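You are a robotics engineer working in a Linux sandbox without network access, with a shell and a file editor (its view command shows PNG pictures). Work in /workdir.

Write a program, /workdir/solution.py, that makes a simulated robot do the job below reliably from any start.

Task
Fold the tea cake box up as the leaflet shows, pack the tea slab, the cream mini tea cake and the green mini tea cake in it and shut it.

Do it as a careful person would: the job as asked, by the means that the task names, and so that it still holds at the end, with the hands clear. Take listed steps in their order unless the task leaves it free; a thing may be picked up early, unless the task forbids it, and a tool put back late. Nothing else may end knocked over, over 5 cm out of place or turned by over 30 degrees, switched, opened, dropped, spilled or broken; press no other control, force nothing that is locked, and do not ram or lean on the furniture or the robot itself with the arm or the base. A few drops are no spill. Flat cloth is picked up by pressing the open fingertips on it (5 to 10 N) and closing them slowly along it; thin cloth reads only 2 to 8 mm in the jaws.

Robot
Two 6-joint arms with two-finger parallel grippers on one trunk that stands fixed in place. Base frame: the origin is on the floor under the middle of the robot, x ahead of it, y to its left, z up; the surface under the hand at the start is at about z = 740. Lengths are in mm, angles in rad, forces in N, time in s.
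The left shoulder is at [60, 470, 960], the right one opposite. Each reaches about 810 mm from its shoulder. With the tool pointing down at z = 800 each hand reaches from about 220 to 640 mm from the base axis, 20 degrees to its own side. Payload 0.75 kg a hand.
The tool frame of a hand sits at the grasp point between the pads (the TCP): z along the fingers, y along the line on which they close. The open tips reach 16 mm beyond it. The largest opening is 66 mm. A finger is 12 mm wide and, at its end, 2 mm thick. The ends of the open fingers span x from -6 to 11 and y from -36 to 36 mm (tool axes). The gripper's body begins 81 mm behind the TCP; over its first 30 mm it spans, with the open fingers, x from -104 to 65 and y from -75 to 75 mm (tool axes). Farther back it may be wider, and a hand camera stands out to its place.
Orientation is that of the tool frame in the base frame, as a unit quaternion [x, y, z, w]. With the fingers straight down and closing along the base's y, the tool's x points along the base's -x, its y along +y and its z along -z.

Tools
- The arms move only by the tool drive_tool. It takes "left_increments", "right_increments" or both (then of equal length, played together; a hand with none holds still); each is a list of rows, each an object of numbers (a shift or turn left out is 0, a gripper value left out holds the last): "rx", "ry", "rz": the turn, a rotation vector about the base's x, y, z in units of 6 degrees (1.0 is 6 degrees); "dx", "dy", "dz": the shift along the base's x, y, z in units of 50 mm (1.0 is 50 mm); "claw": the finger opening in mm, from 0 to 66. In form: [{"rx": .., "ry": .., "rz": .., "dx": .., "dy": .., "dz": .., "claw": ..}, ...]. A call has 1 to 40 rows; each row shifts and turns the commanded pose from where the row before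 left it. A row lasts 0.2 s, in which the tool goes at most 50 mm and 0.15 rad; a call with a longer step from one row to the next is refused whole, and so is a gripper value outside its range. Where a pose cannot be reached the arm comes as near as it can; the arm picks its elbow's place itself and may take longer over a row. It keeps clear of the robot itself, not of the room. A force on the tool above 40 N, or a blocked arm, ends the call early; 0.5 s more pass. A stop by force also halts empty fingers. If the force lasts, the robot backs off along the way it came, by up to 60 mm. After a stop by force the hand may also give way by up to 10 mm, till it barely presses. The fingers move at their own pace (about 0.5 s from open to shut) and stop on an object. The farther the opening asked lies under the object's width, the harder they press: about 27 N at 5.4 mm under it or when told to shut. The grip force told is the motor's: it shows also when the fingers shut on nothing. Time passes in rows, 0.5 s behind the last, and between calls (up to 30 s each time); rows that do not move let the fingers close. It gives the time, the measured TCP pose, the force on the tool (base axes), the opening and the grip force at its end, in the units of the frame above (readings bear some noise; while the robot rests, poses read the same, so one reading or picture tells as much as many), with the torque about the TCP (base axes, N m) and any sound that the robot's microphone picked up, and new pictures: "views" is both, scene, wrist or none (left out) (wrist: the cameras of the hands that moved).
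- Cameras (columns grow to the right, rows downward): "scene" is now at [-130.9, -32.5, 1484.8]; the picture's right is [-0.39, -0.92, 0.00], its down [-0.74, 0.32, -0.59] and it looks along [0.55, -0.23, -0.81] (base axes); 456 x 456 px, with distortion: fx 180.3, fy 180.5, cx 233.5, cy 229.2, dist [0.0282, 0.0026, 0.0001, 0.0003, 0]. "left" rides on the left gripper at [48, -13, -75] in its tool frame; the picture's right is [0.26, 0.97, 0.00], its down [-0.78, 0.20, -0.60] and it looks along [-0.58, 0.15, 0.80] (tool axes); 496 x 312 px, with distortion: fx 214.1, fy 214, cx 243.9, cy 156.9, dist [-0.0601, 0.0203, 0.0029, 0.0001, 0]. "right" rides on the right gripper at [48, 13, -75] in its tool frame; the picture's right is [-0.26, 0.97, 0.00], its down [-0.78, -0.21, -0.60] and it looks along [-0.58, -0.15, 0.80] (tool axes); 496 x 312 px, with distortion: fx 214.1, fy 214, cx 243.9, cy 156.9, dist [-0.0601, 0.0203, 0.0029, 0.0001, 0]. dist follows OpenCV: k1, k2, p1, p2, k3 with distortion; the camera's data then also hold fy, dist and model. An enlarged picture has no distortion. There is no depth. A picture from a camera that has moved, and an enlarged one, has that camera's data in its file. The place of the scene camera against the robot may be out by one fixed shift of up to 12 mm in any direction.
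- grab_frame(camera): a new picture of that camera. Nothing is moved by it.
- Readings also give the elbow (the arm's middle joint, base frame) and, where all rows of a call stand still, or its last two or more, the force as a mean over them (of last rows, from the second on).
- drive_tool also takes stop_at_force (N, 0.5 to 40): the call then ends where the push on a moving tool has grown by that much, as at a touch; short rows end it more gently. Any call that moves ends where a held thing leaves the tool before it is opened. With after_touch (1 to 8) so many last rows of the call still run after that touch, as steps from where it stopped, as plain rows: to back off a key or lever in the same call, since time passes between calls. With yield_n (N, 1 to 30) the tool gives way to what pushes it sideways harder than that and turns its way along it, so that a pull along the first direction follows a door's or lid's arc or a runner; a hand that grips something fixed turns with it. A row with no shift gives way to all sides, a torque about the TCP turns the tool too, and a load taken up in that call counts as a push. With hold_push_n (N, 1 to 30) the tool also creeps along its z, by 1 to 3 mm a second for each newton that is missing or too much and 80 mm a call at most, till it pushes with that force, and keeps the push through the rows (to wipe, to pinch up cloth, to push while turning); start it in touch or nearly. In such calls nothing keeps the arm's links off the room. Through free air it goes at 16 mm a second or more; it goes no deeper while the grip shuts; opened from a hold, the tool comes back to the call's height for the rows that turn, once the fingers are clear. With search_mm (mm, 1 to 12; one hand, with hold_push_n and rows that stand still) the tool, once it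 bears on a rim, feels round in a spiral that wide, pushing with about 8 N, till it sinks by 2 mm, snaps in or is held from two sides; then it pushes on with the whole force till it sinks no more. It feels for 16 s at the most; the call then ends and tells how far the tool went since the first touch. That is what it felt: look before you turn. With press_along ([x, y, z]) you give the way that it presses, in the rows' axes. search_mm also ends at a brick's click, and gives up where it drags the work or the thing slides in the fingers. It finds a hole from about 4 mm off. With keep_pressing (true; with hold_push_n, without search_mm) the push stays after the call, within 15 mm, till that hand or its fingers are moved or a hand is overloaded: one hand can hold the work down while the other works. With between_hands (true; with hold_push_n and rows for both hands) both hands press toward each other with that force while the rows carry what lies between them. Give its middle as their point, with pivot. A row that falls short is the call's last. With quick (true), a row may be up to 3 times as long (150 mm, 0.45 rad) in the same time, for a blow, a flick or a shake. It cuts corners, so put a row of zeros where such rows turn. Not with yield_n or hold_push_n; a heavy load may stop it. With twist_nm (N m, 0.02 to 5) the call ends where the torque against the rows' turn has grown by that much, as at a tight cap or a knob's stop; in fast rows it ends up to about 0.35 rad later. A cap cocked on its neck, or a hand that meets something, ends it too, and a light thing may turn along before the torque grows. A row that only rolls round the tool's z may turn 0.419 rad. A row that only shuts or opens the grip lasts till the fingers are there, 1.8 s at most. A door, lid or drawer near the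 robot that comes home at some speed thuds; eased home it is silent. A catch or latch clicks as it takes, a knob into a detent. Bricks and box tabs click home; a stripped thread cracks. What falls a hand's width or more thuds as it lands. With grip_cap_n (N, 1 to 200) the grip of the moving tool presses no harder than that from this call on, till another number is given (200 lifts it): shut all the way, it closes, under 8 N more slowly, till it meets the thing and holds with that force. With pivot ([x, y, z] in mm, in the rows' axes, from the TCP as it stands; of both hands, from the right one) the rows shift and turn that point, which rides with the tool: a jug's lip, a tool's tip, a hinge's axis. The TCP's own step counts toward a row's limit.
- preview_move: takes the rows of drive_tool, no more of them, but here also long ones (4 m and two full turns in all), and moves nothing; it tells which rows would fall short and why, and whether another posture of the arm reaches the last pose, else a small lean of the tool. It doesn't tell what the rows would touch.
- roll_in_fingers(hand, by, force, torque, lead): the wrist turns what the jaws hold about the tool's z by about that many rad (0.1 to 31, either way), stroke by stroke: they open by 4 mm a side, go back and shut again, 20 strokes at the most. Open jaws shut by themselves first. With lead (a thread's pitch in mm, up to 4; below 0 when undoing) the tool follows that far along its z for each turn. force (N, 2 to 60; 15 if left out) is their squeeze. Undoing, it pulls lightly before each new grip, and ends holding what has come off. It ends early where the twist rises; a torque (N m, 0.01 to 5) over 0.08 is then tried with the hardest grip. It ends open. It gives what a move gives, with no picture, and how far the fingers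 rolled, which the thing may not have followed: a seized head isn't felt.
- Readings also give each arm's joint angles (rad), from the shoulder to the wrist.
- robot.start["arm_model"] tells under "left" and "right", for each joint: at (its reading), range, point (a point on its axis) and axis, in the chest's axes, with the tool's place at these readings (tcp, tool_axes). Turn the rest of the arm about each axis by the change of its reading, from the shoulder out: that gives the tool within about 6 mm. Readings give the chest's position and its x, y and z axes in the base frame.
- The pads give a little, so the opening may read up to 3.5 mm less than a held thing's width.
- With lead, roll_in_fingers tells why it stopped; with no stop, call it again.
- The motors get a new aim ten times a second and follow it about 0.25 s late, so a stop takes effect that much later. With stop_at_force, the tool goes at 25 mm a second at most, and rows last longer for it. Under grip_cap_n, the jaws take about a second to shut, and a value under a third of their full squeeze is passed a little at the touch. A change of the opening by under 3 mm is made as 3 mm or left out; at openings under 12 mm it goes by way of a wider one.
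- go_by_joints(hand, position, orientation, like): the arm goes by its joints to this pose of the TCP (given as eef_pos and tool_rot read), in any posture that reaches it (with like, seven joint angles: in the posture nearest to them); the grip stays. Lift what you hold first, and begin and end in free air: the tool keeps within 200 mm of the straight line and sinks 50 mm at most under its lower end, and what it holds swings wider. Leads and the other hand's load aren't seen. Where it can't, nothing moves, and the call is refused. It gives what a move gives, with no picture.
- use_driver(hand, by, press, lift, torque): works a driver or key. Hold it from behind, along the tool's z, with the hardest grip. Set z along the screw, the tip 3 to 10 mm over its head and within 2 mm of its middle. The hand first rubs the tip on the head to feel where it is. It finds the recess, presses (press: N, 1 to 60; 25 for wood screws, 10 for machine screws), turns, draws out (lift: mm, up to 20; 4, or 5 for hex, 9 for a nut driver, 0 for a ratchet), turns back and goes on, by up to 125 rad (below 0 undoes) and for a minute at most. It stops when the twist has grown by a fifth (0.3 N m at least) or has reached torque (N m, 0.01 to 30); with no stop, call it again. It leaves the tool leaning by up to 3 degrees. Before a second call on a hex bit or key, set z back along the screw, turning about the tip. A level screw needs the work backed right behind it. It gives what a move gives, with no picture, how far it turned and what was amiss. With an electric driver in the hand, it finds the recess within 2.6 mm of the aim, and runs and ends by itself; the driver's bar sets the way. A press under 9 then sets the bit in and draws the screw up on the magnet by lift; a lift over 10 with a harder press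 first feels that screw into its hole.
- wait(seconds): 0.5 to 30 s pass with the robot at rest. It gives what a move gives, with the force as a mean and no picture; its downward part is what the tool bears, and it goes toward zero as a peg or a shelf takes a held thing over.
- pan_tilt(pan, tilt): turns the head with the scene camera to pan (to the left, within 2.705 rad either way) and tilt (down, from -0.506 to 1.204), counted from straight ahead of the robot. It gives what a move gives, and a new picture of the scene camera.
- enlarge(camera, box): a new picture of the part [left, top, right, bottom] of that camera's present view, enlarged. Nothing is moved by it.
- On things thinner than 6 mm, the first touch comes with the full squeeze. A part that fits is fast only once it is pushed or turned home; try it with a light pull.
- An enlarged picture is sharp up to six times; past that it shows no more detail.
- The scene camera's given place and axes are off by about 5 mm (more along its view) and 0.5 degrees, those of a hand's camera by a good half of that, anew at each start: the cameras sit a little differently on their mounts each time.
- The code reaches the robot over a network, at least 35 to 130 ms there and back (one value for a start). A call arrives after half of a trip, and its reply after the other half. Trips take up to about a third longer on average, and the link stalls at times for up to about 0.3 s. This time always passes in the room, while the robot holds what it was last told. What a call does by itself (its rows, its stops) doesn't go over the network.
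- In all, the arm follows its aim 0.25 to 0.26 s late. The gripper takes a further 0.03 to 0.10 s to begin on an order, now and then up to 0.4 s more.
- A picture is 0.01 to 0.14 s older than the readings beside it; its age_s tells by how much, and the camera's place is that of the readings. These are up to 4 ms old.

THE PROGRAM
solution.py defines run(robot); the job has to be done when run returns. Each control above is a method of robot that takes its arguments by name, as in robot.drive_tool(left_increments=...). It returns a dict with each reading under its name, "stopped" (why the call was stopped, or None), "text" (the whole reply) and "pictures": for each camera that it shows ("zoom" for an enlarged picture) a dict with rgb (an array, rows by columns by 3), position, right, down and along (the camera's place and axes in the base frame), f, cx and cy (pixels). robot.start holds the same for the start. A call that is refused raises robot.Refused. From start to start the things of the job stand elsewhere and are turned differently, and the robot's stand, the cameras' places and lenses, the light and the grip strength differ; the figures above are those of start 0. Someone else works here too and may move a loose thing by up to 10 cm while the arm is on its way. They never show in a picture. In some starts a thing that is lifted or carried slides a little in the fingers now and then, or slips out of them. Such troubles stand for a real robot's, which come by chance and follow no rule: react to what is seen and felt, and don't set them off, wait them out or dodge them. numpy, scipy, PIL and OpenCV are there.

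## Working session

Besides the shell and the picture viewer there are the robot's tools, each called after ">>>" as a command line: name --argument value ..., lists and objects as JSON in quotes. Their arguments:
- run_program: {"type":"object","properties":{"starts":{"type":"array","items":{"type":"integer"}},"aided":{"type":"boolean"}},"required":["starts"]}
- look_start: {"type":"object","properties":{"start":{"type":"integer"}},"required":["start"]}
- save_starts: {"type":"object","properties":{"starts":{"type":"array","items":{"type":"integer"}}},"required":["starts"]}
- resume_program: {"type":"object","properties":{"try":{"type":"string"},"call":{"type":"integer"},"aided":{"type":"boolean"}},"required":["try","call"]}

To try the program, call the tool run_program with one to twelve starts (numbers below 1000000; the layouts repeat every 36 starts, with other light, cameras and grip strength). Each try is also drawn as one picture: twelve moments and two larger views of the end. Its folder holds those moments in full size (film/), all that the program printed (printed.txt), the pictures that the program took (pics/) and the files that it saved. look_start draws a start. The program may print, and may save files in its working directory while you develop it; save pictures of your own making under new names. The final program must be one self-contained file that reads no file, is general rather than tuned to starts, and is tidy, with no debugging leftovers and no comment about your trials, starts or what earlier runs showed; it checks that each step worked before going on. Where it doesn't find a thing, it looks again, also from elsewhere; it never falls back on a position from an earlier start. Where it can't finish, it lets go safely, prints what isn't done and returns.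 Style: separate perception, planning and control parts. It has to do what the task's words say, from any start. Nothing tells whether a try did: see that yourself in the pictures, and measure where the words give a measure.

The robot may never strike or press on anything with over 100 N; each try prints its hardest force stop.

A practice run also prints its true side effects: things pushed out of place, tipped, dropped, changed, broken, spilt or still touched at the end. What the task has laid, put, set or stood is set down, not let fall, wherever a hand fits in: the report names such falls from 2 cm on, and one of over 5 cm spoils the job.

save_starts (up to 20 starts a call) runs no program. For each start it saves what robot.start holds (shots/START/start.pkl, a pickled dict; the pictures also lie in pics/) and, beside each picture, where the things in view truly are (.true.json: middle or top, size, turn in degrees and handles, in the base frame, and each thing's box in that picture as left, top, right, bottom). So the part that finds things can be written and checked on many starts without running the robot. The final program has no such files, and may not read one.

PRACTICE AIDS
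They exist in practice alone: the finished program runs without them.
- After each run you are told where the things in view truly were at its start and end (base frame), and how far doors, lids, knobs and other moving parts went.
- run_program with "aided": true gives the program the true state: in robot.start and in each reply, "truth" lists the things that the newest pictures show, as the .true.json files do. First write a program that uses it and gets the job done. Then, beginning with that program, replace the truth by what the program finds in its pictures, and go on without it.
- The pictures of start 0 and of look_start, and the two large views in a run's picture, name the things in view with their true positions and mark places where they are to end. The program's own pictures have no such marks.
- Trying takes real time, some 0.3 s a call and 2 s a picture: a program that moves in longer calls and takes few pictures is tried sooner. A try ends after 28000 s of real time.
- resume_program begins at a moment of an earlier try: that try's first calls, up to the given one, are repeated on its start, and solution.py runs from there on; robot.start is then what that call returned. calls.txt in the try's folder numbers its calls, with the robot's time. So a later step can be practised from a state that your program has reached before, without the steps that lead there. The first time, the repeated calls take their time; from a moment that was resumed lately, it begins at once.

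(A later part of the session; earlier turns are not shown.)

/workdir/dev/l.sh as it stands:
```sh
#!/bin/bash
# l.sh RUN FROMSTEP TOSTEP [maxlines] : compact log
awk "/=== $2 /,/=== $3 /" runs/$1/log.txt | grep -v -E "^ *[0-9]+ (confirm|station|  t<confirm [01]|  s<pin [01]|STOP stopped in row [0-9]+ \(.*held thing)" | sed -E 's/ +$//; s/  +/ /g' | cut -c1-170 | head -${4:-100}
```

```bash
cd /workdir && cat src/d_moves.py
```

```text
class Moves:
    """What the hands do with the box and the tea."""

    HOLD = 18  # the push that pins the blank down
    FULL_GRIP = 200

    def __init__(self, robot, belief):
        self.belief, self.driver = belief, Driver(robot, belief)
        self.left, self.right = self.hands = self.driver.hands
        self.pins = {}  # the hands that hold the box down, and where
        self.load = None  # the tea in the right hand: where it lay, how it was taken and how high it is carried
        self.lid_radius = None  # how far from its crease the right hand touches the lid

    @property
    def box(self):
        return self.belief.box()

    def pair(self, name):
        """The hand of this name, and the other one."""
        return self.hands[::SIDES[name]]

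    def go(self, **options):
        self.driver.go(**options)

    def grip(self, hand, force):
        self.go()
        hand.jaws(0, rows=8 if force < 8 else 6)
        hand.gripping = True
        self.go(grip_cap_n=force)

    def rise(self, hand, height):
        """Stop pushing and go straight up, as far as the arm can."""
        if hand.force.any():
            hand.push(NONE, rows=2)
        point, rot = hand.aim()
        for goal in np.arange(TABLE + height, point[2], -10):
            if hand.room(vec(*point[:2], goal), rot) > 0.025:
                return hand.line(vec(*point[:2], goal), pace=20)
        return None

    def lift_clear(self):
        """Raise the hands; one that pins the box goes last, so that the other cannot carry it along."""
        for hand in self.hands:
            if hand not in self.pins:
                self.rise(hand, 110)
        self.go()
        for hand in self.pins:
            self.rise(hand, 110)
        self.pins = {}
        self.go()

    def park(self):
        """Take the hands out of the way and out of the scene camera's view."""
        close = np.linalg.norm(self.left.aim()[0] - self.right.aim()[0]) < 200
        for hand in self.hands:
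            self.rise(hand, 110)
            if close and hand is self.right:
                hand.shift(NONE, rows=4)
            hand.tip, home = TIP, vec(330, 400 * hand.side, 990)
            if np.linalg.norm(hand.aim()[0] - home) > 20:
                hand.swing(home, from_own_side(hand.side, 10))
        self.go()
        if self.driver.unsure:
            self.driver.zero()

    def let_go(self):
        """Give up the move in hand: stop pushing, pin the box again, and open the jaws if they may be on something."""
        self.driver.forget()
        for hand in self.hands:
            hand.push(NONE)
        for hand, spot in self.pins.items():
            if np.linalg.norm(hand.aim()[0] - self.box.at(*spot, CARD)) > 30:
                self.poise_to_hold(hand, spot, 32)
                self.hold(hand, spot, 0)
            hand.push(-10 * Z)
        self.go()
        if self.load and self.holds(self.load[0]):
            tea, pose, rot, height = self.load
            self.rise(self.right, height + GRIP_HEIGHT)
            self.over(pose, rot, height)
            self.set_down(tea, pose)
        for hand in self.hands:
            if hand.opening > 1.5 or hand.gripping:
                hand.jaws(66)
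        self.load = None
        self.go()

    def withdraw(self):
        """Let go and lift the hands, even if there is more trouble on the way."""
        for _ in range(3):
            with contextlib.suppress(Trouble):
                self.let_go()
                self.lift_clear()
                return

    def poise(self, hand, tip, point, rot, opening, height=80):
        """Bring a point of the fingers over a place on the box."""
        box = self.box
        self.rise(hand, 70)
        hand.tip = tip
        hand.swing(box.at(*point[:2], height), box.rot @ rot, opening)

    def poise_to_hold(self, hand, spot, lean=28):
        self.poise(hand, HEEL, spot, self.box.rot.T @ from_own_side(hand.side, lean), 0)

    def hold(self, hand, spot, force=HOLD):
        """Come down on the flat card from above and pin it to the table."""
        box, self.pins[hand] = self.box, spot
        hand.line(box.at(*spot, max(15, hand.aim()[0][2] - TABLE)))
        hand.line(box.at(*spot, 15))
        hand.line(box.at(*spot, CARD), pace=4)
        hand.push(-force * Z)

    def drag(self, hands, goal, pace=12):
        """Slide the box over the table under the fingertips that press on it."""
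        box, way = self.box, goal - self.box.pose
        grips = [box.local(hand.aim()[0]) for hand in hands]
        count = 2 + int((np.linalg.norm(way[:2]) + 3 * abs(way[2])) / pace)
        for t in np.arange(1, count + 1) / count:
            x, y, yaw = box.pose + way * t
            for hand, grip in zip(hands, grips):
                point = vec(x, y, TABLE) + turnd(Z, yaw) @ grip
                hand.to(point, force=-8 * Z + 3.5 * unit(point - hand.aim()[0]))
        for hand in hands:
            hand.push(-8 * Z, rows=2)
        self.pins = {}
        self.go()

    def touch_down(self, hand, crease):
        """Set the biting fingertip on the table beyond a panel's edge. Gives the crease's place at the height felt."""
        start = self.box.at(*crease.start)
        self.rise(hand, 15)
        hand.line(vec(*start[:2], hand.aim()[0][2]))
        hand.line(start + 12 * Z)
        hand.line(start - 2.5 * Z, pace=3)
        hand.push(-4 * Z, rows=2)
        self.go()
        return vec(*self.box.at(*crease.hinge)[:2], hand.where()[0][2])

    def bite(self, hand, holder, crease, hinge, force, glide=1.5, seat=0.0):
        """Slide the fingertip against the panel's edge. It bears on the table with `glide` on its way,
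        and then with `seat`, so that it bites at the foot. Tells how far beyond the edge it has stopped."""
        way = self.box.along(*crease.way)
        hand.line(hinge + (crease.length + 8) * way, force=-(glide + 0.5) * Z)
        hand.line(hinge + (crease.length - 1) * way, force=-3 * way - glide * Z, rows=4)
        hand.push(-3 * way - seat * Z, rows=2)
        hand.line(hinge + crease.length * way, force=-force * way - seat * Z, rows=3)
        holder.push(-self.HOLD * Z + force / 2 * way, rows=9)
        self.go()
        return (hand.where()[0] - hinge) @ way - crease.length

    def pry(self, hand, holder, crease):
        """Lift a flat panel by the friction on its edge, so that it keeps a gap that a fingertip can enter.
        Gives the crease's place as felt at the edge."""
        way, length = self.box.along(*crease.way), crease.length
        for glide in (2.3, 4, 6):
            hinge = self.touch_down(hand, crease)
            beyond = self.bite(hand, holder, crease, hinge, crease.bite, glide, seat=6)
            if beyond > -12:
                break
            holder.push(-self.HOLD * Z)
        else:
            raise Trouble('the fingertip does not catch the edge')
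        hinge = hinge + np.clip(beyond, -4, 4) * way
        hand.push(-crease.bite * way - 2 * Z, rows=1)
        for angle in (0, *range(2, 15, 3), *range(17, crease.up + 18, 4)):
            lift = crease.lift * np.interp(angle, [0, 10, 30], [0, 0.62, 0.95])
            bite = crease.bite * np.interp(angle, [29, 49], [1, 0.55])
            hand.to(hinge + length * ray(way, angle), force=lift * ray(way, angle + 90) - bite * ray(way, 0.85 * angle))
            if angle > min(crease.up - 8, 28):
                self.go()
                edge = hand.where()[0] - hinge
                if np.hypot(edge @ way, edge[2]) < length - 9:
                    raise Trouble('the fingertip slipped off the edge')
                if edge @ ray(way, crease.up + 90) > 0:
                    break
        holder.push(-self.HOLD * Z, rows=2)
        hand.line(hinge + (length + 3) * ray(way, crease.up - 8), force=NONE, rows=2)
        hand.line(hinge + (length + 10) * ray(way, crease.up / 2), rows=2)
        hand.line(hinge + (length + 8) * way, pace=3)
        return hinge

    def push_over(self, hand, holder, crease, hinge):
        """Push a panel far over, since the card springs back about half of the way."""
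        way = self.box.along(*crease.way)

        def under(angle):
            radius = crease.length - np.interp(angle, [25, 60, 100, 150], [0, 12, 12, 9])
            return hinge + radius * ray(way, angle) + np.interp(angle, [90, 180], [0, 4]) * Z

        self.bite(hand, holder, crease, hinge, crease.chock)
        for angle in (2, 5, 9, 14, 20, 26, 33, *np.linspace(40, crease.over, (crease.over - 30) // 10)):
            push = (crease.lift * np.interp(angle, [0, 15, 30, 90], [0, 0.6, 0.9, 0.6]) * ray(way, angle + 90)
                    - np.interp(angle, crease.fade, [crease.chock, 0]) * ray(way, angle))
            hand.to(under(angle), force=push)
            holder.push(-np.interp(angle, [120, 160], [self.HOLD, 13]) * Z - (push @ way) / 2 * way, rows=1)
        hand.push(crease.press * ray(way, crease.over + 90), rows=4)
        self.go()
        holder.push(-self.HOLD * Z, rows=2)
        hand.push(NONE, rows=2)
        for angle in np.arange(crease.over, crease.springs_to - 30, -15):
            hand.to(under(angle))
        hand.line(hinge + (crease.length * cosd(crease.springs_to - 30) + 12) * way + 95 * Z)
        self.go()

    def swing_ear(self, hand, ear):
        box = self.box
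        hand.tip = ear.tip
        hand.line(box.at(*ear.sweep(-80)[:2], 70), box.rot @ ear.rot, claw=66)
        hand.line(box.at(*ear.sweep(-80)))
        for angle in (*range(-65, 51, 12), *range(60, 161, 10)):
            hand.to(box.at(*ear.sweep(angle)), force=-1.5 * (angle > 0) * box.along(*ear.signs * vec(cosd(angle), sind(angle), 0)))
        for angle in (145, 130, 115):
            hand.to(box.at(*ear.sweep(angle)), force=NONE)
        hand.shift(45 * Z)
        self.go()

    def pinch_ear(self, hand, ear):
        """Fold an ear flat against its side wall, so that it stays square."""
        box = self.box

        def jaws_at(angle, outer, up=0):
            point, opening = ear.squeeze(angle, outer)
            hand.line(box.at(*point) + up * Z, box.rot @ ear.rot, claw=opening)

        hand.tip = TIP
        jaws_at(55, 132, up=48)
        jaws_at(55, 132)
        for angle in (65, 80, 95, 110, 120, 130, 140, 150, 160):
            jaws_at(angle, np.interp(angle, [90, 130, 160], [117.5, 109.5, 102.5]))
        hand.line(box.at(*ear.signs * vec(94, 21, 26)), claw=0, rows=6)
        self.go(grip_cap_n=10)
        for angle in (160, 145, 130, 115, 100, 85, 75):
            jaws_at(angle, 120)
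        hand.shift(48 * Z)
        self.go()

    def nudge_wall(self, hand, ear):
        """Push a side wall upright again after its ears have drawn it outward."""
        box, sign = self.box, ear.signs[0]
        self.rise(hand, 74)
        hand.tip = ear.tip
        hand.line(box.at(sign * 127, 15, 74), box.rot @ ear.rot, claw=66)
        hand.line(box.at(sign * 127, 15, 32))
        hand.line(box.at(sign * 97.5, 15, 32), pace=6, force=box.along(-sign, 0, 0))
        hand.line(box.at(sign * 117, 15, 36), force=NONE)
        hand.shift(40 * Z)
        self.go()
        self.belief.guess(ear.wall, 84, 2)

    def lift_front_wall(self, x):
        """Pull the flat front wall up by the standing inner wall, so that it keeps a gap for a fingertip."""
        box, hand = self.box, self.left
        hand.tip = TIP
        hand.line(box.at(x, 123, 75), box.rot @ attitude(0), claw=45)
        hand.line(box.at(x, 123, 32))
        self.grip(hand, self.FULL_GRIP)
        for angle in range(5, 46, 5):
            hand.to(box.at(x, 64.5 + 57 * cosd(angle), 31.4 + 57 * sind(angle)), force=5 * Z)
        hand.line(box.at(x, 114, 54), force=NONE)
        hand.jaws(66, rows=3)
        self.go()

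    def straddle(self, x, outer, inner, **how):
        """Put the left fingertips at two places (y, z) across the front wall."""
        box, span = self.box, outer - inner
        self.left.tip = TIP
        self.left.line(box.at(x, *(outer + inner) / 2), box.rot @ attitude(0, -90, np.degrees(np.arctan2(-span[1], span[0]))),
                       claw=min(66, np.linalg.norm(span)), **how)

    def push_front_wall(self, x, angle, radius, lean, opening=66, force=0.0, back=0.0):
        """Put the left hand's outer finger under the front wall, or `back` from there along the fingers."""
        outer = FRONT_HINGE + radius * vec(cosd(angle), sind(angle)) + 3 * vec(sind(angle), -cosd(angle))
        outer += back * vec(sind(lean), cosd(lean))
        self.straddle(x, outer, outer + opening * vec(-cosd(lean), sind(lean)),
                      force=force * self.box.along(0, -sind(angle), cosd(angle)))

    def crease_front_wall(self, x):
        """Push the front wall upright by its top and let it spring back; the inner finger comes over the inner wall."""
        self.straddle(x, vec(144, 40), vec(79, 51))
        self.push_front_wall(x, 6, 70, 30, 42)
        for angle in np.linspace(8, 88, 10):
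            lean, opening = np.interp(angle, [10, 40, 90], [30, 36, 48]), np.interp(angle, [15, 30, 45, 55], [42, 46, 58, 66])
            self.push_front_wall(x, angle, np.interp(angle, [10, 50], [50, 44]), lean, opening, force=3 * (angle > 8))
        self.go()
        for angle, lean in ((75, 51), (62, 54), (50, 57), (38, 60)):
            self.push_front_wall(x, angle, 44, lean)

    def stand_front_wall(self, x, start):
        """Push the creased front wall upright from the fold `start`, low enough that the finger need not slide later."""
        for angle in np.linspace(start - 9, 85, 7):
            self.push_front_wall(x, angle, 33, np.interp(angle, [50, 85], [60, 53]), force=np.interp(angle, [50, 85], [0, 5]))
        self.go()

    def roll_inner_wall(self, x):
        """Press the inner wall down over the ears. The front wall gives way a little until the inner wall slopes down;
        if it came in instead, it would drag the ears inward, where they prop the inner wall up."""
        hand = self.left

        def wall_at(angle):
            fold = np.interp(angle, [90, 103, 120, 145], [88, 85, 84, 89])
            return vec(cosd(fold), sind(fold))

        def jaws_at(angle, outward, down):
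            wall, way = wall_at(angle), vec(-sind(angle), cosd(angle))
            outer = FRONT_HINGE + np.interp(angle, [110, 145, 180], [33, 23.5, 16]) * wall + vec(3.2, 0)
            inner = FRONT_HINGE + 55.5 * wall - vec(1, 0) + 42 * way + 2.4 * vec(way[1], -way[0])
            self.straddle(x, outer, inner, force=self.box.along(0, outward, -down), rows=2)

        def reached(aim):
            self.go()
            point, rot = hand.where()
            y, z = self.box.local(point - rot[:, 1] * hand.opening / 2)[1:] - FRONT_HINGE - 55.5 * wall_at(aim)
            return np.degrees(np.arctan2(-y, z)) % 360

        self.driver.clicks = 0
        for aim in (55, 70, 90):
            jaws_at(aim, -4.5, 3 * (aim > 80))
        angle, outward, down = reached(aim), -1, 5
        while angle < 155:
            if down > 16:
                raise Trouble('the inner wall does not go down')
            aim = min(178, angle + 13)
            jaws_at(aim, outward, down)
            before, angle = angle, reached(aim)
            outward = np.clip(outward + 0.2 * hand.lag() @ self.box.along(0, 1, 0), -3, 4)
            down += 2 * (angle < before + 4)

    def pinch_front(self, x):
        """Squeeze the foot of the inner wall against the front wall, and poise the other hand over their top."""
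        box, left, right = self.box, self.left, self.right
        left.line(box.at(x, 66, 15), box.rot @ attitude(0), pace=3, force=-2 * Z, claw=16)
        left.line(box.at(x, 66, 11), pace=2)
        self.grip(left, self.FULL_GRIP)
        self.rise(right, 72)
        right.line(box.at(*RIDGE, 72), box.rot @ attitude(-85, 65, 15))
        self.go()

    def latch(self):
        """The right hand presses the wall's top down while the left one lets the tabs slide over their slots."""
        box, left, right = self.box, self.left, self.right
        right.line(box.at(*RIDGE, 62))
        self.driver.settle(right)
        right.line(box.at(*RIDGE, 54.5), force=-27 * Z, rows=6)
        self.go()
        for _ in range(5):
            if right.lag()[2] > 10:
                raise Trouble('the fingertip slipped off the front wall')
            left.jaws(15, rows=5)
            self.go()
            if self.driver.clicks > 1:
                right.push(NONE)
                left.shift(NONE, force=NONE, claw=50, rows=4)
                return self.go()
            self.grip(left, self.FULL_GRIP)
        raise Trouble('the tabs do not click into their slots')

    def over(self, pose, rot, height, **how):
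        """Bring the right hand's pads to `height` above where they would hold a piece of tea at this pose."""
        self.right.line(vec(*pose[:2], pose[3] + GRIP_HEIGHT + height), rot, **how)

    def poise_over(self, tea, rot):
        self.right.tip = PADS
        self.right.swing(vec(*tea.pose[:2], TABLE + GRIP_HEIGHT + 75), rot, 66)
        self.go()

    def holds(self, tea):
        return tea.width - 9 < self.right.opening < tea.width + 5

    def take(self, tea, rot, height):
        """Pick a piece of tea up with a grip that leaves no dent."""
        self.over(tea.pose, rot, 24)
        self.driver.settle(self.right)
        self.over(tea.pose, rot, 14 * abs(rot[2, 1]), pace=8)
        self.grip(self.right, 12)
        self.load = tea, tea.pose, rot, height
        if not self.holds(tea):
            raise Trouble('the fingers missed it')
        self.over(tea.pose, rot, height, pace=12)

    def set_down(self, tea, spot, offset=NONE, slide=NONE):
        """Lower what the right hand holds onto a spot, coming in `slide` beside it, and let go.
        `offset` is how far it lies off the middle of the pads."""
        hand, point = self.right, vec(*spot[:2], spot[3] + GRIP_HEIGHT) - offset
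        hand.line(vec(*(point + slide)[:2], hand.aim()[0][2]))
        self.driver.settle(hand)
        hand.line(point + slide + 5 * Z, pace=10)
        hand.line(point + 3 * Z, pace=3)
        hand.line(point - Z, rows=2)
        hand.jaws(tea.width + 7)
        hand.shift(75 * Z, pace=10)
        self.go()
        tea.pose, tea.level, self.load = spot, spot[3], None

    def across(self, y, z):
        return self.box.at(0, y, z)

    def lift_lid(self):
        """Pull the lid and the back wall up by the flap, so that they keep a gap for the fingers."""
        hand = self.right

        def pose(angle):
            lean = max(28 - angle, -13)
            place = BACK_HINGE + 174 * rearward(angle) + 17 * rearward(90 - lean)
            return self.across(*place), self.box.rot @ attitude(0, 90, lean)

        point, rot = pose(0)
        hand.line(point - 70 * rot[:, 2], rot, claw=34)
        hand.line(point)
        self.grip(hand, 15)
        for angle in (*range(3, 73, 3), *range(67, 31, -5)):
            hand.to(*pose(angle))
        hand.jaws(50)
        hand.shift(40 * Z)
        self.go()

    def raise_lid(self, start):
        """Crease the back wall: push it upright by the lid's underside, from the fold `start`, and let it spring back."""
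        hand, box = self.right, self.box

        def pose(angle, radius=150):
            lean = np.interp(angle, [55, 90], [62, 36])
            gap = 2 + 25 * np.tan(np.radians(max(0, 113 - lean - angle)))
            place = BACK_HINGE + radius * rearward(angle) + gap * rearward(angle - 90)
            return self.across(*place), box.rot @ attitude(0, 90, lean)

        hand.line(self.across(-285, 180), box.rot @ attitude(0, 90, 15), claw=0)
        hand.line(*pose(start, 200))
        hand.line(*pose(start))
        for angle in np.linspace(start + 3, 90, 13):
            hand.to(*pose(angle), force=1.5 * box.along(0, *rearward(angle + 90)))
        self.go()
        for angle in range(83, 39, -7):
            hand.to(*pose(angle), force=NONE)
        hand.line(*pose(41, 215))
        self.go()

    def lid_pose(self, back, lid):
        """The right hand's pose and opening with its upper finger on the lid. That finger sticks where it is put;
        the hand turns about it so that, late in the fold, the lower one backs the back wall."""
        upper, opening = on_lid(back, lid, self.lid_radius), np.interp(lid, [10, 35], [0, 66])
        lean = np.degrees(np.arccos(np.clip((upper[0] + 69) / 66, cosd(40), 1)))
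        lean = np.clip(118 - back - lid, lean, 66)
        middle = upper - opening / 2 * vec(cosd(lean), sind(lean))
        return self.across(*middle), self.box.rot @ attitude(0, 90, lean), opening

    def push_lid(self, back, lid, forward, down):
        point, rot, opening = self.lid_pose(back, lid)
        self.right.to(point, rot, self.box.along(0, forward, -down), opening)

    def finger_on_lid(self):
        """Where (y, z) the right hand's upper fingertip is, counted from the lid's crease."""
        self.go()
        point, rot = self.right.where()
        return self.box.local(point + rot[:, 1] * self.right.opening / 2)[1:] - LID_HINGE

    def feel_lid(self):
        """The lid's fold, as the height of the finger on it tells; the rest shows how far the box has slid."""
        y, z = self.finger_on_lid()
        lid = np.degrees(np.arccos(np.clip((z - 1.8) / self.lid_radius, -1, 1)))
        self.belief.slide(self.box.along(0, y + LID_HINGE[0] - on_lid(90, lid, self.lid_radius)[0], 0))
        return lid

    def tip_lid(self, back, lid):
        """Push the lid on from these folds until its flap hangs over the front wall. The left hand stops the box."""
        left, right = self.left, self.right
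        self.lid_radius, last = 56, max(60, lid)
        point, rot, opening = self.lid_pose(max(back - 10, 24), lid)
        left.line(self.across(80, 40))
        left.line(self.across(69, 40), pace=3)
        right.line(point - 100 * rot[:, 2], rot, claw=opening)
        right.line(point)
        self.go()
        rises = [(angle, lid, np.interp(angle, [50, 90], [0, 2.5])) for angle in np.linspace(max(back - 6, 27), 90, 12)]
        tips = [(90, angle, np.interp(angle, [5, 30, 60], [2.5, 4, 4.5])) for angle in np.arange(last, lid, -3.5)[::-1]]
        for back, lid, force in rises + tips:
            forward, up = force * rearward(back + lid + 90)
            self.push_lid(back, lid, forward, 0.4 * force - up)
            left.push(self.box.along(0, -forward - 0.5, -0.4 * force), rows=1)
        self.go()
        self.belief.slide(self.box.along(0, self.box.local(left.where()[0])[1] - 69, 0))
        self.lid_radius = np.linalg.norm(self.finger_on_lid())
        if self.feel_lid() < 47 or abs(self.lid_radius - 56) > 14:
            raise Trouble('the lid jams')
        for _ in range(3):
            self.push_lid(90, last, 1, 5.5)
        left.push(NONE)
        left.line(self.across(90, 50))

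    def tuck_flap(self):
        """The left hand turns the flap in behind the front wall while the right one lowers the lid."""
        left, box = self.left, self.box
        left.line(self.across(98, 105))
        lid = min(self.feel_lid(), 62)
        left.line(self.across(*on_flap(lid, 40)))
        for flap in (*range(48, 81, 8), *range(85, 110, 4)):
            force = np.interp(flap, [55, 109], [0, 4.5])
            left.to(self.across(*on_flap(lid, flap)), force=force * box.along(0, *rearward(240 + flap)))
            self.push_lid(90, 60, 1 + force, 5.5)
        self.feel_lid()
        for lid in range(62, 73, 2):
            self.push_lid(90, lid, 5, 5.5)
            left.to(self.across(*on_flap(lid, 109)))
        for down in (6, 8, 10, 12):
            for lid in (74, 76, 78) if down == 6 else (78, 78):
                self.push_lid(90, lid, 4.5, down)
                left.to(self.across(53.5, 60), force=box.along(0, -4.5, -1))
            if self.feel_lid() > 73:
                break
        else:
            raise Trouble('the flap does not go in')
        for share in (0.66, 0.33, 0):
            self.push_lid(90, 78, 1 + 3.5 * share, down)
            left.to(self.across(61.5 - 8 * share, 61), force=box.along(0, -4.5 * share, 0))
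        left.shift(box.along(0, 25, 8), pace=8)

    def press_lid(self):
        """Press the lid home; the flap's spring against the front wall keeps it there."""
        for lid in np.linspace(max(78, self.feel_lid()), 90, 6):
            self.push_lid(90, lid, 0.5, 7)
        self.right.push(-12 * Z)
        self.go()
        self.right.push(NONE, rows=2)
        self.right.shift(self.box.along(0, -3, 8), pace=2)
        self.right.shift(self.box.along(0, -10, 50))
        self.go()
```

```bash
cd /workdir && cat src/d_control.py; dev/l.sh 071_start19 13 16 100
```

```text
# ---------------------------------------------------------------------------------------------------------------------
# Control
# ---------------------------------------------------------------------------------------------------------------------

class Hand:
    """One arm. Turns true poses of a fingertip into drive rows, making up for soft, sticky joints.

    Moves are queued here and played by the driver. A force is what the tip pushes with: the joints
    are told to go that much beyond the pose.
    """

    JOINTS = [0, 1, 3, 4, 5, 6]
    SLACK = vec(4.9, 12.2, 8.9, 2.9, 3.0, 5.6) / 1000
    STIFFNESS = vec(69, 230, 225, 70, 40, 10)

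    def __init__(self, name, reading, belief):
        self.name, self.side, self.belief = name, SIDES[name], belief
        self.arm, self.tip, self.gripping = Arm(self.side), TIP, False
        self.restart(reading)

    def note(self, reading):
        rot = Rotation.from_quat(reading[self.name + '_tool_rot']).as_matrix()
        near = np.array(reading[self.name + '_joint angles'])[self.JOINTS]
        self.read_q = self.arm.inverse(vec(*reading[self.name + '_eef_pos']), rot, near)[0]
        self.opening = reading[self.name + '_opening']

    def restart(self, reading):
        """Take the measured pose as the commanded one, as the robot does after a stop."""
        self.note(reading)
        self.q, self.drag, self.force, self.path = self.read_q, np.zeros(6), NONE, []
        self.commanded = self.queued = self.read_q - self.arm.sag(self.read_q)

    def pose_at(self, q):
        position, rot = self.arm.forward(q, self.belief[self.name])
        return position + rot @ self.tip, rot

    def aim(self):
        return self.pose_at(self.q)

    def where(self):
        return self.pose_at(self.read_q)

    def lag(self):
        return self.aim()[0] - self.where()[0]

    def room(self, point, rot):
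        return self.arm.inverse(point - rot @ self.tip, rot, None, self.belief[self.name])[1]

    def solve(self, point, rot, near=None):
        q, room = self.arm.inverse(point - rot @ self.tip, rot, near, self.belief[self.name])
        if room < 0.005:
            raise OutOfReach(self.name, self.arm.shoulder - point)
        return q

    def step(self, q, force=None, claw=None):
        """Queue the row that takes the joints to `q`."""
        self.force = self.force if force is None else force
        self.gripping &= not claw
        self.drag = np.clip(self.drag + (q - self.q) / 0.002, -1, 1)
        self.q = q
        command = (q - self.arm.sag(q) + self.SLACK * self.drag
                   + self.arm.torques(q, self.force, self.aim()[0]) / self.STIFFNESS)
        self.path += self.bridge(self.queued, command, claw)
        self.queued = command

    def bridge(self, start, end, claw, rows=1):
        """Joint commands from `start` to `end`, each within one row's limits."""
        (p0, r0), (p1, r1) = self.arm.forward(start), self.arm.forward(end)
        parts = max(rows, int(max(np.linalg.norm(p1 - p0) / 45, np.linalg.norm(rotvec(r1 @ r0.T)) / 0.14)) + 1)
        return [(start + (end - start) * (part + 1) / parts, claw) for part in range(parts)]

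    def rows(self, count):
        """The next `count` queued commands as increments."""
        rows, (p0, r0) = [], self.arm.forward(self.commanded)
        for command, claw in self.path[:count]:
            p1, r1 = self.arm.forward(command)
            values = np.r_[(p1 - p0) / 50, np.degrees(rotvec(r1 @ r0.T)) / 6]
            rows.append(dict(zip(('dx', 'dy', 'dz', 'rx', 'ry', 'rz'), map(float, values))))
            if claw is not None:
                rows[-1]['claw'] = float(np.clip(claw, 0, 66))
            p0, r0 = p1, r1
        return rows + [{'dx': 0.0}] * (count - len(rows))

    def played(self, count):
        if self.path:
            self.commanded, self.path = self.path[:count][-1][0], self.path[count:]

    def rejoin(self, count):
        """Go on from where a harmless stop after `count` rows has left the hand."""
        self.path = self.path[count:] or [(self.queued, None)]
        self.commanded = self.read_q - self.arm.sag(self.read_q)
        self.path[:1] = self.bridge(self.commanded, *self.path[0], rows=3)

    def rebase(self, error):
        """The robot's commanded pose has turned out to lie off by these joint angles."""
        self.commanded = self.queued = self.queued + error

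    def to(self, point, rot=None, force=None, claw=None):
        self.step(self.solve(point, self.aim()[1] if rot is None else rot, self.q), force, claw)

    def line(self, point, rot=None, pace=15.0, force=None, claw=None, rows=1):
        """Queue a straight move at `pace` mm a row; the force changes evenly on the way."""
        (p0, r0), f0 = self.aim(), self.force
        f1 = f0 if force is None else force
        spin = NONE if rot is None else rotvec(rot @ r0.T)
        count = max(rows, int(max(np.linalg.norm(point - p0) / pace, np.linalg.norm(spin) / 0.09)) + 1)
        for t in np.arange(1, count + 1) / count:
            self.to(p0 + (point - p0) * t, from_rotvec(spin * t) @ r0, f0 + (f1 - f0) * t, claw)

    def shift(self, by, **how):
        self.line(self.aim()[0] + by, **how)

    def push(self, force, rows=3):
        self.shift(NONE, force=force, rows=rows)

    def jaws(self, opening, rows=4):
        self.shift(NONE, claw=opening, rows=rows)

    def swing(self, point, rot, claw=None):
        """Queue a move through free air along a straight line in joint space."""
        q0, q1 = self.q, self.solve(point, rot)
        poses = [self.arm.forward(q0 + (q1 - q0) * t) for t in np.linspace(0, 1, 11)]
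        count = 2 + int(10 * max(max(np.linalg.norm(a[0] - b[0]) / 35, np.linalg.norm(rotvec(a[1] @ b[1].T)) / 0.125)
                                 for a, b in zip(poses, poses[1:])))
        for t in np.arange(1, count + 1) / count:
            self.step(q0 + (q1 - q0) * t, NONE, claw)

    def trim(self):
        """Queue rows that take out what is left between the planned and the measured joints."""
        q, error = self.q, self.q - self.read_q
        self.q = q - error * (abs(error) > 0.002)
        self.step(q)
        self.step(q)


class Driver:
    """Plays the rows that the hands have queued."""

    def __init__(self, robot, belief):
        self.robot, self.clicks, self.unsure = robot, 0, True
        self.hands = [Hand(name, robot.start, belief) for name in SIDES]

    def go(self, **options):
        while any(hand.path for hand in self.hands):
            count = min(40, max(len(hand.path) for hand in self.hands))
            rows = {hand.name + '_increments': hand.rows(count) for hand in self.hands if hand.path}
            try:
                reading = self.robot.drive_tool(**rows, **options)
            except self.robot.Refused as refusal:
                self.forget()
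                raise Trouble(f'a move was refused ({refusal})') from refusal
            self.clicks += str(reading.get('heard')).count('click')
            stop = reading['stopped'] or ''.join(str(value) for key, value in reading.items() if 'reach' in key)
            self.unsure |= bool(stop)
            for hand in self.hands:
                hand.note(reading)
                if 'held thing left' in stop:
                    hand.rejoin(int(re.search(r'row (\d+)', stop).group(1)) - 1)
                elif stop:
                    hand.restart(reading)
                else:
                    hand.played(count)
            if stop and 'held thing left' not in stop:
                raise Trouble(f'a move was cut short ({stop})')

    def forget(self):
        """Drop what is queued."""
        for hand in self.hands:
            if hand.path:
                hand.q, hand.queued, hand.force, hand.path = hand.read_q, hand.commanded, NONE, []

    def settle(self, hand):
        """Bring a hand to rest on its aim in free air."""
        self.go()
        hand.trim()
        self.go()
        if np.linalg.norm(hand.lag()) > 2:
            hand.rebase(np.clip(hand.read_q - hand.q, -0.015, 0.015))
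            hand.trim()
            self.go()

    def zero(self):
        """Find where the robot's commanded poses lie, by a small slow move there and back in free air."""
        errors = []
        for sign in (1, -1):
            for hand in self.hands:
                q = hand.q
                for t in (3, 6, 5, 4, 3, 2, 1, 0):
                    hand.step(q + sign * t * vec(1, 1, -1, 1, 1, -1) * 0.006)
            self.go()
            errors.append([hand.read_q - hand.q for hand in self.hands])
        for hand, error in zip(self.hands, np.mean(errors, 0)):
            hand.rebase(error)
        self.unsure = False


352 === 13 pack the tea slab t=887
359 drag L[-43,-87,3] e[-3,1,1] F[-4,4,9] o0 R[-35,-288,4] e[0,-1,1] F[3,3,5] o0 Nbe=95 Fbe=95 box=[395, 61, 0]
361 t<look 0.99/505 [394.3 55. -0.4] err [-0.7 -6. -0.4]
365 drag L[-13,-9,3] e[-3,1,1] F[-4,5,10] o0 R[-10,-208,4] e[-2,0,1] F[2,4,6] o0 box=[389, 52, 0]
367 t<look 1.00/504 [388.2 46.1 -0.2] err [-0.8 -5.9 -0.2]
368 transfer tea slab [ 517.6 -309.5 -0.8 739.4] facing 179 lean 12 -> [396.1 10. -0.2 742.8] facing 180 lean 12 0.3s
369 poise_over R[130,-355,84] e[0,0,0] F[-6,-3,1] o66
370 carry R[128,-355,43] e[-3,0,-1] F[1,0,3] o66
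371 tea slab right 1.01/72 [ 519.4 -310.6 -0.3 737.3] shift [ 1.8 -1.1 0.5 -2.1] true [ 520. -304. 750.] -180.0
374 grip R[132,-357,6] e[-1,-1,0] F[-4,-2,2] o66
375 grip R[132,-358,6] e[-1,-2,0] F[-5,-2,3] o46
376 carry R[6,-36,77] e[-2,0,0] F[-5,-9,0] o46
378 s<carry 0.90/90 [388.7 45.8 -0.2] err [-0.3 -6.2 -0.2]
379 tea slab right 1.00/67 [391.7 9.5 -0.1 807.2] shift [-1.9 -0.4 0.1 -1.1] true [396. 15. 821.] -180.0
382 set_down R[8,-36,86] e[-2,-1,-1] F[1,1,-3] o53 Nbe=90 Fbe=89
385 t<look 0.98/494 [388.3 46. -0.2] err [-0.7 -6. -0.2]
386 === 14 pack the cream cake t=965
387 transfer cream cake [ 371.5 -306.1 -1.4 740. ] facing -75 lean 20 -> [426.4 64.9 -0.2 742.8] facing -105 lean 20 0.3s
388 poise_over R[-17,-353,83] e[-2,-1,-1] F[1,0,2] o66
389 carry R[-18,-352,42] e[-3,0,-2] F[0,1,2] o66
390 cream cake right 1.00/48 [ 371.7 -306.7 -1.4 740.5] shift [ 0.2 -0.6 0. 0.5] true [ 373. -301. 750.] 158.0
394 grip R[-14,-351,11] e[2,1,1] F[-2,-2,3] o66
395 grip R[-13,-350,10] e[2,2,1] F[0,0,4] o55
396 carry R[36,20,81] e[-2,1,3] F[-7,-9,0] o55
398 s<carry 0.79/127 [388.4 46. -0.2] err [-0.6 -6. -0.2]
399 cream cake right 1.00/39 [425.7 65.6 -0.5 812.8] shift [ 1.2 -0.2 -0.2 0.9] true [427. 71. 821.] 127.0
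403 set_down R[38,16,81] e[1,-3,-4] F[0,2,-2] o63
406 t<look 0.98/495 [388.3 46. -0.2] err [-0.7 -6. -0.2]
407 === 15 pack the green cake t=1000
408 transfer green cake [ 334.7 -409. -4.2 740.3] facing 120 lean 20 -> [350.4 65.1 -0.2 742.8] facing 120 lean 20 0.4s
409 poise_over R[-52,-457,78] e[0,-2,-6] F[1,0,2] o66
410 carry R[-52,-457,41] e[0,-2,-4] F[1,0,2] o66
411 green cake right 0.98/48 [ 335.6 -410.2 -4.4 740.3] shift [ 0.9 -1.3 -0.2 -0. ] true [ 338. -404. 750.] -14.0
415 grip R[-52,-456,7] e[-1,0,-2] F[-3,-1,2] o66
416 grip R[-51,-456,7] e[0,0,-2] F[-3,0,2] o55
417 carry R[-39,18,80] e[-1,-1,2] F[-7,-10,0] o55
419 s<carry FAIL 0.60/60 [388.1 45.8 -0.2] err [-0.9 -6.2 -0.2]
420 green cake right 1.00/33 [349.7 65.1 0.1 812.2] shift [0.4 0.7 0.3 1.2] true [351. 70. 822.] -14.0
424 set_down R[-38,16,78] e[0,-2,-6] F[1,1,-4] o63
427 t<look 0.98/494 [388.2 45.5 -0.1] err [-0.8 -5.5 -0.1]
428 === 16 raise the back wall t=1042
```

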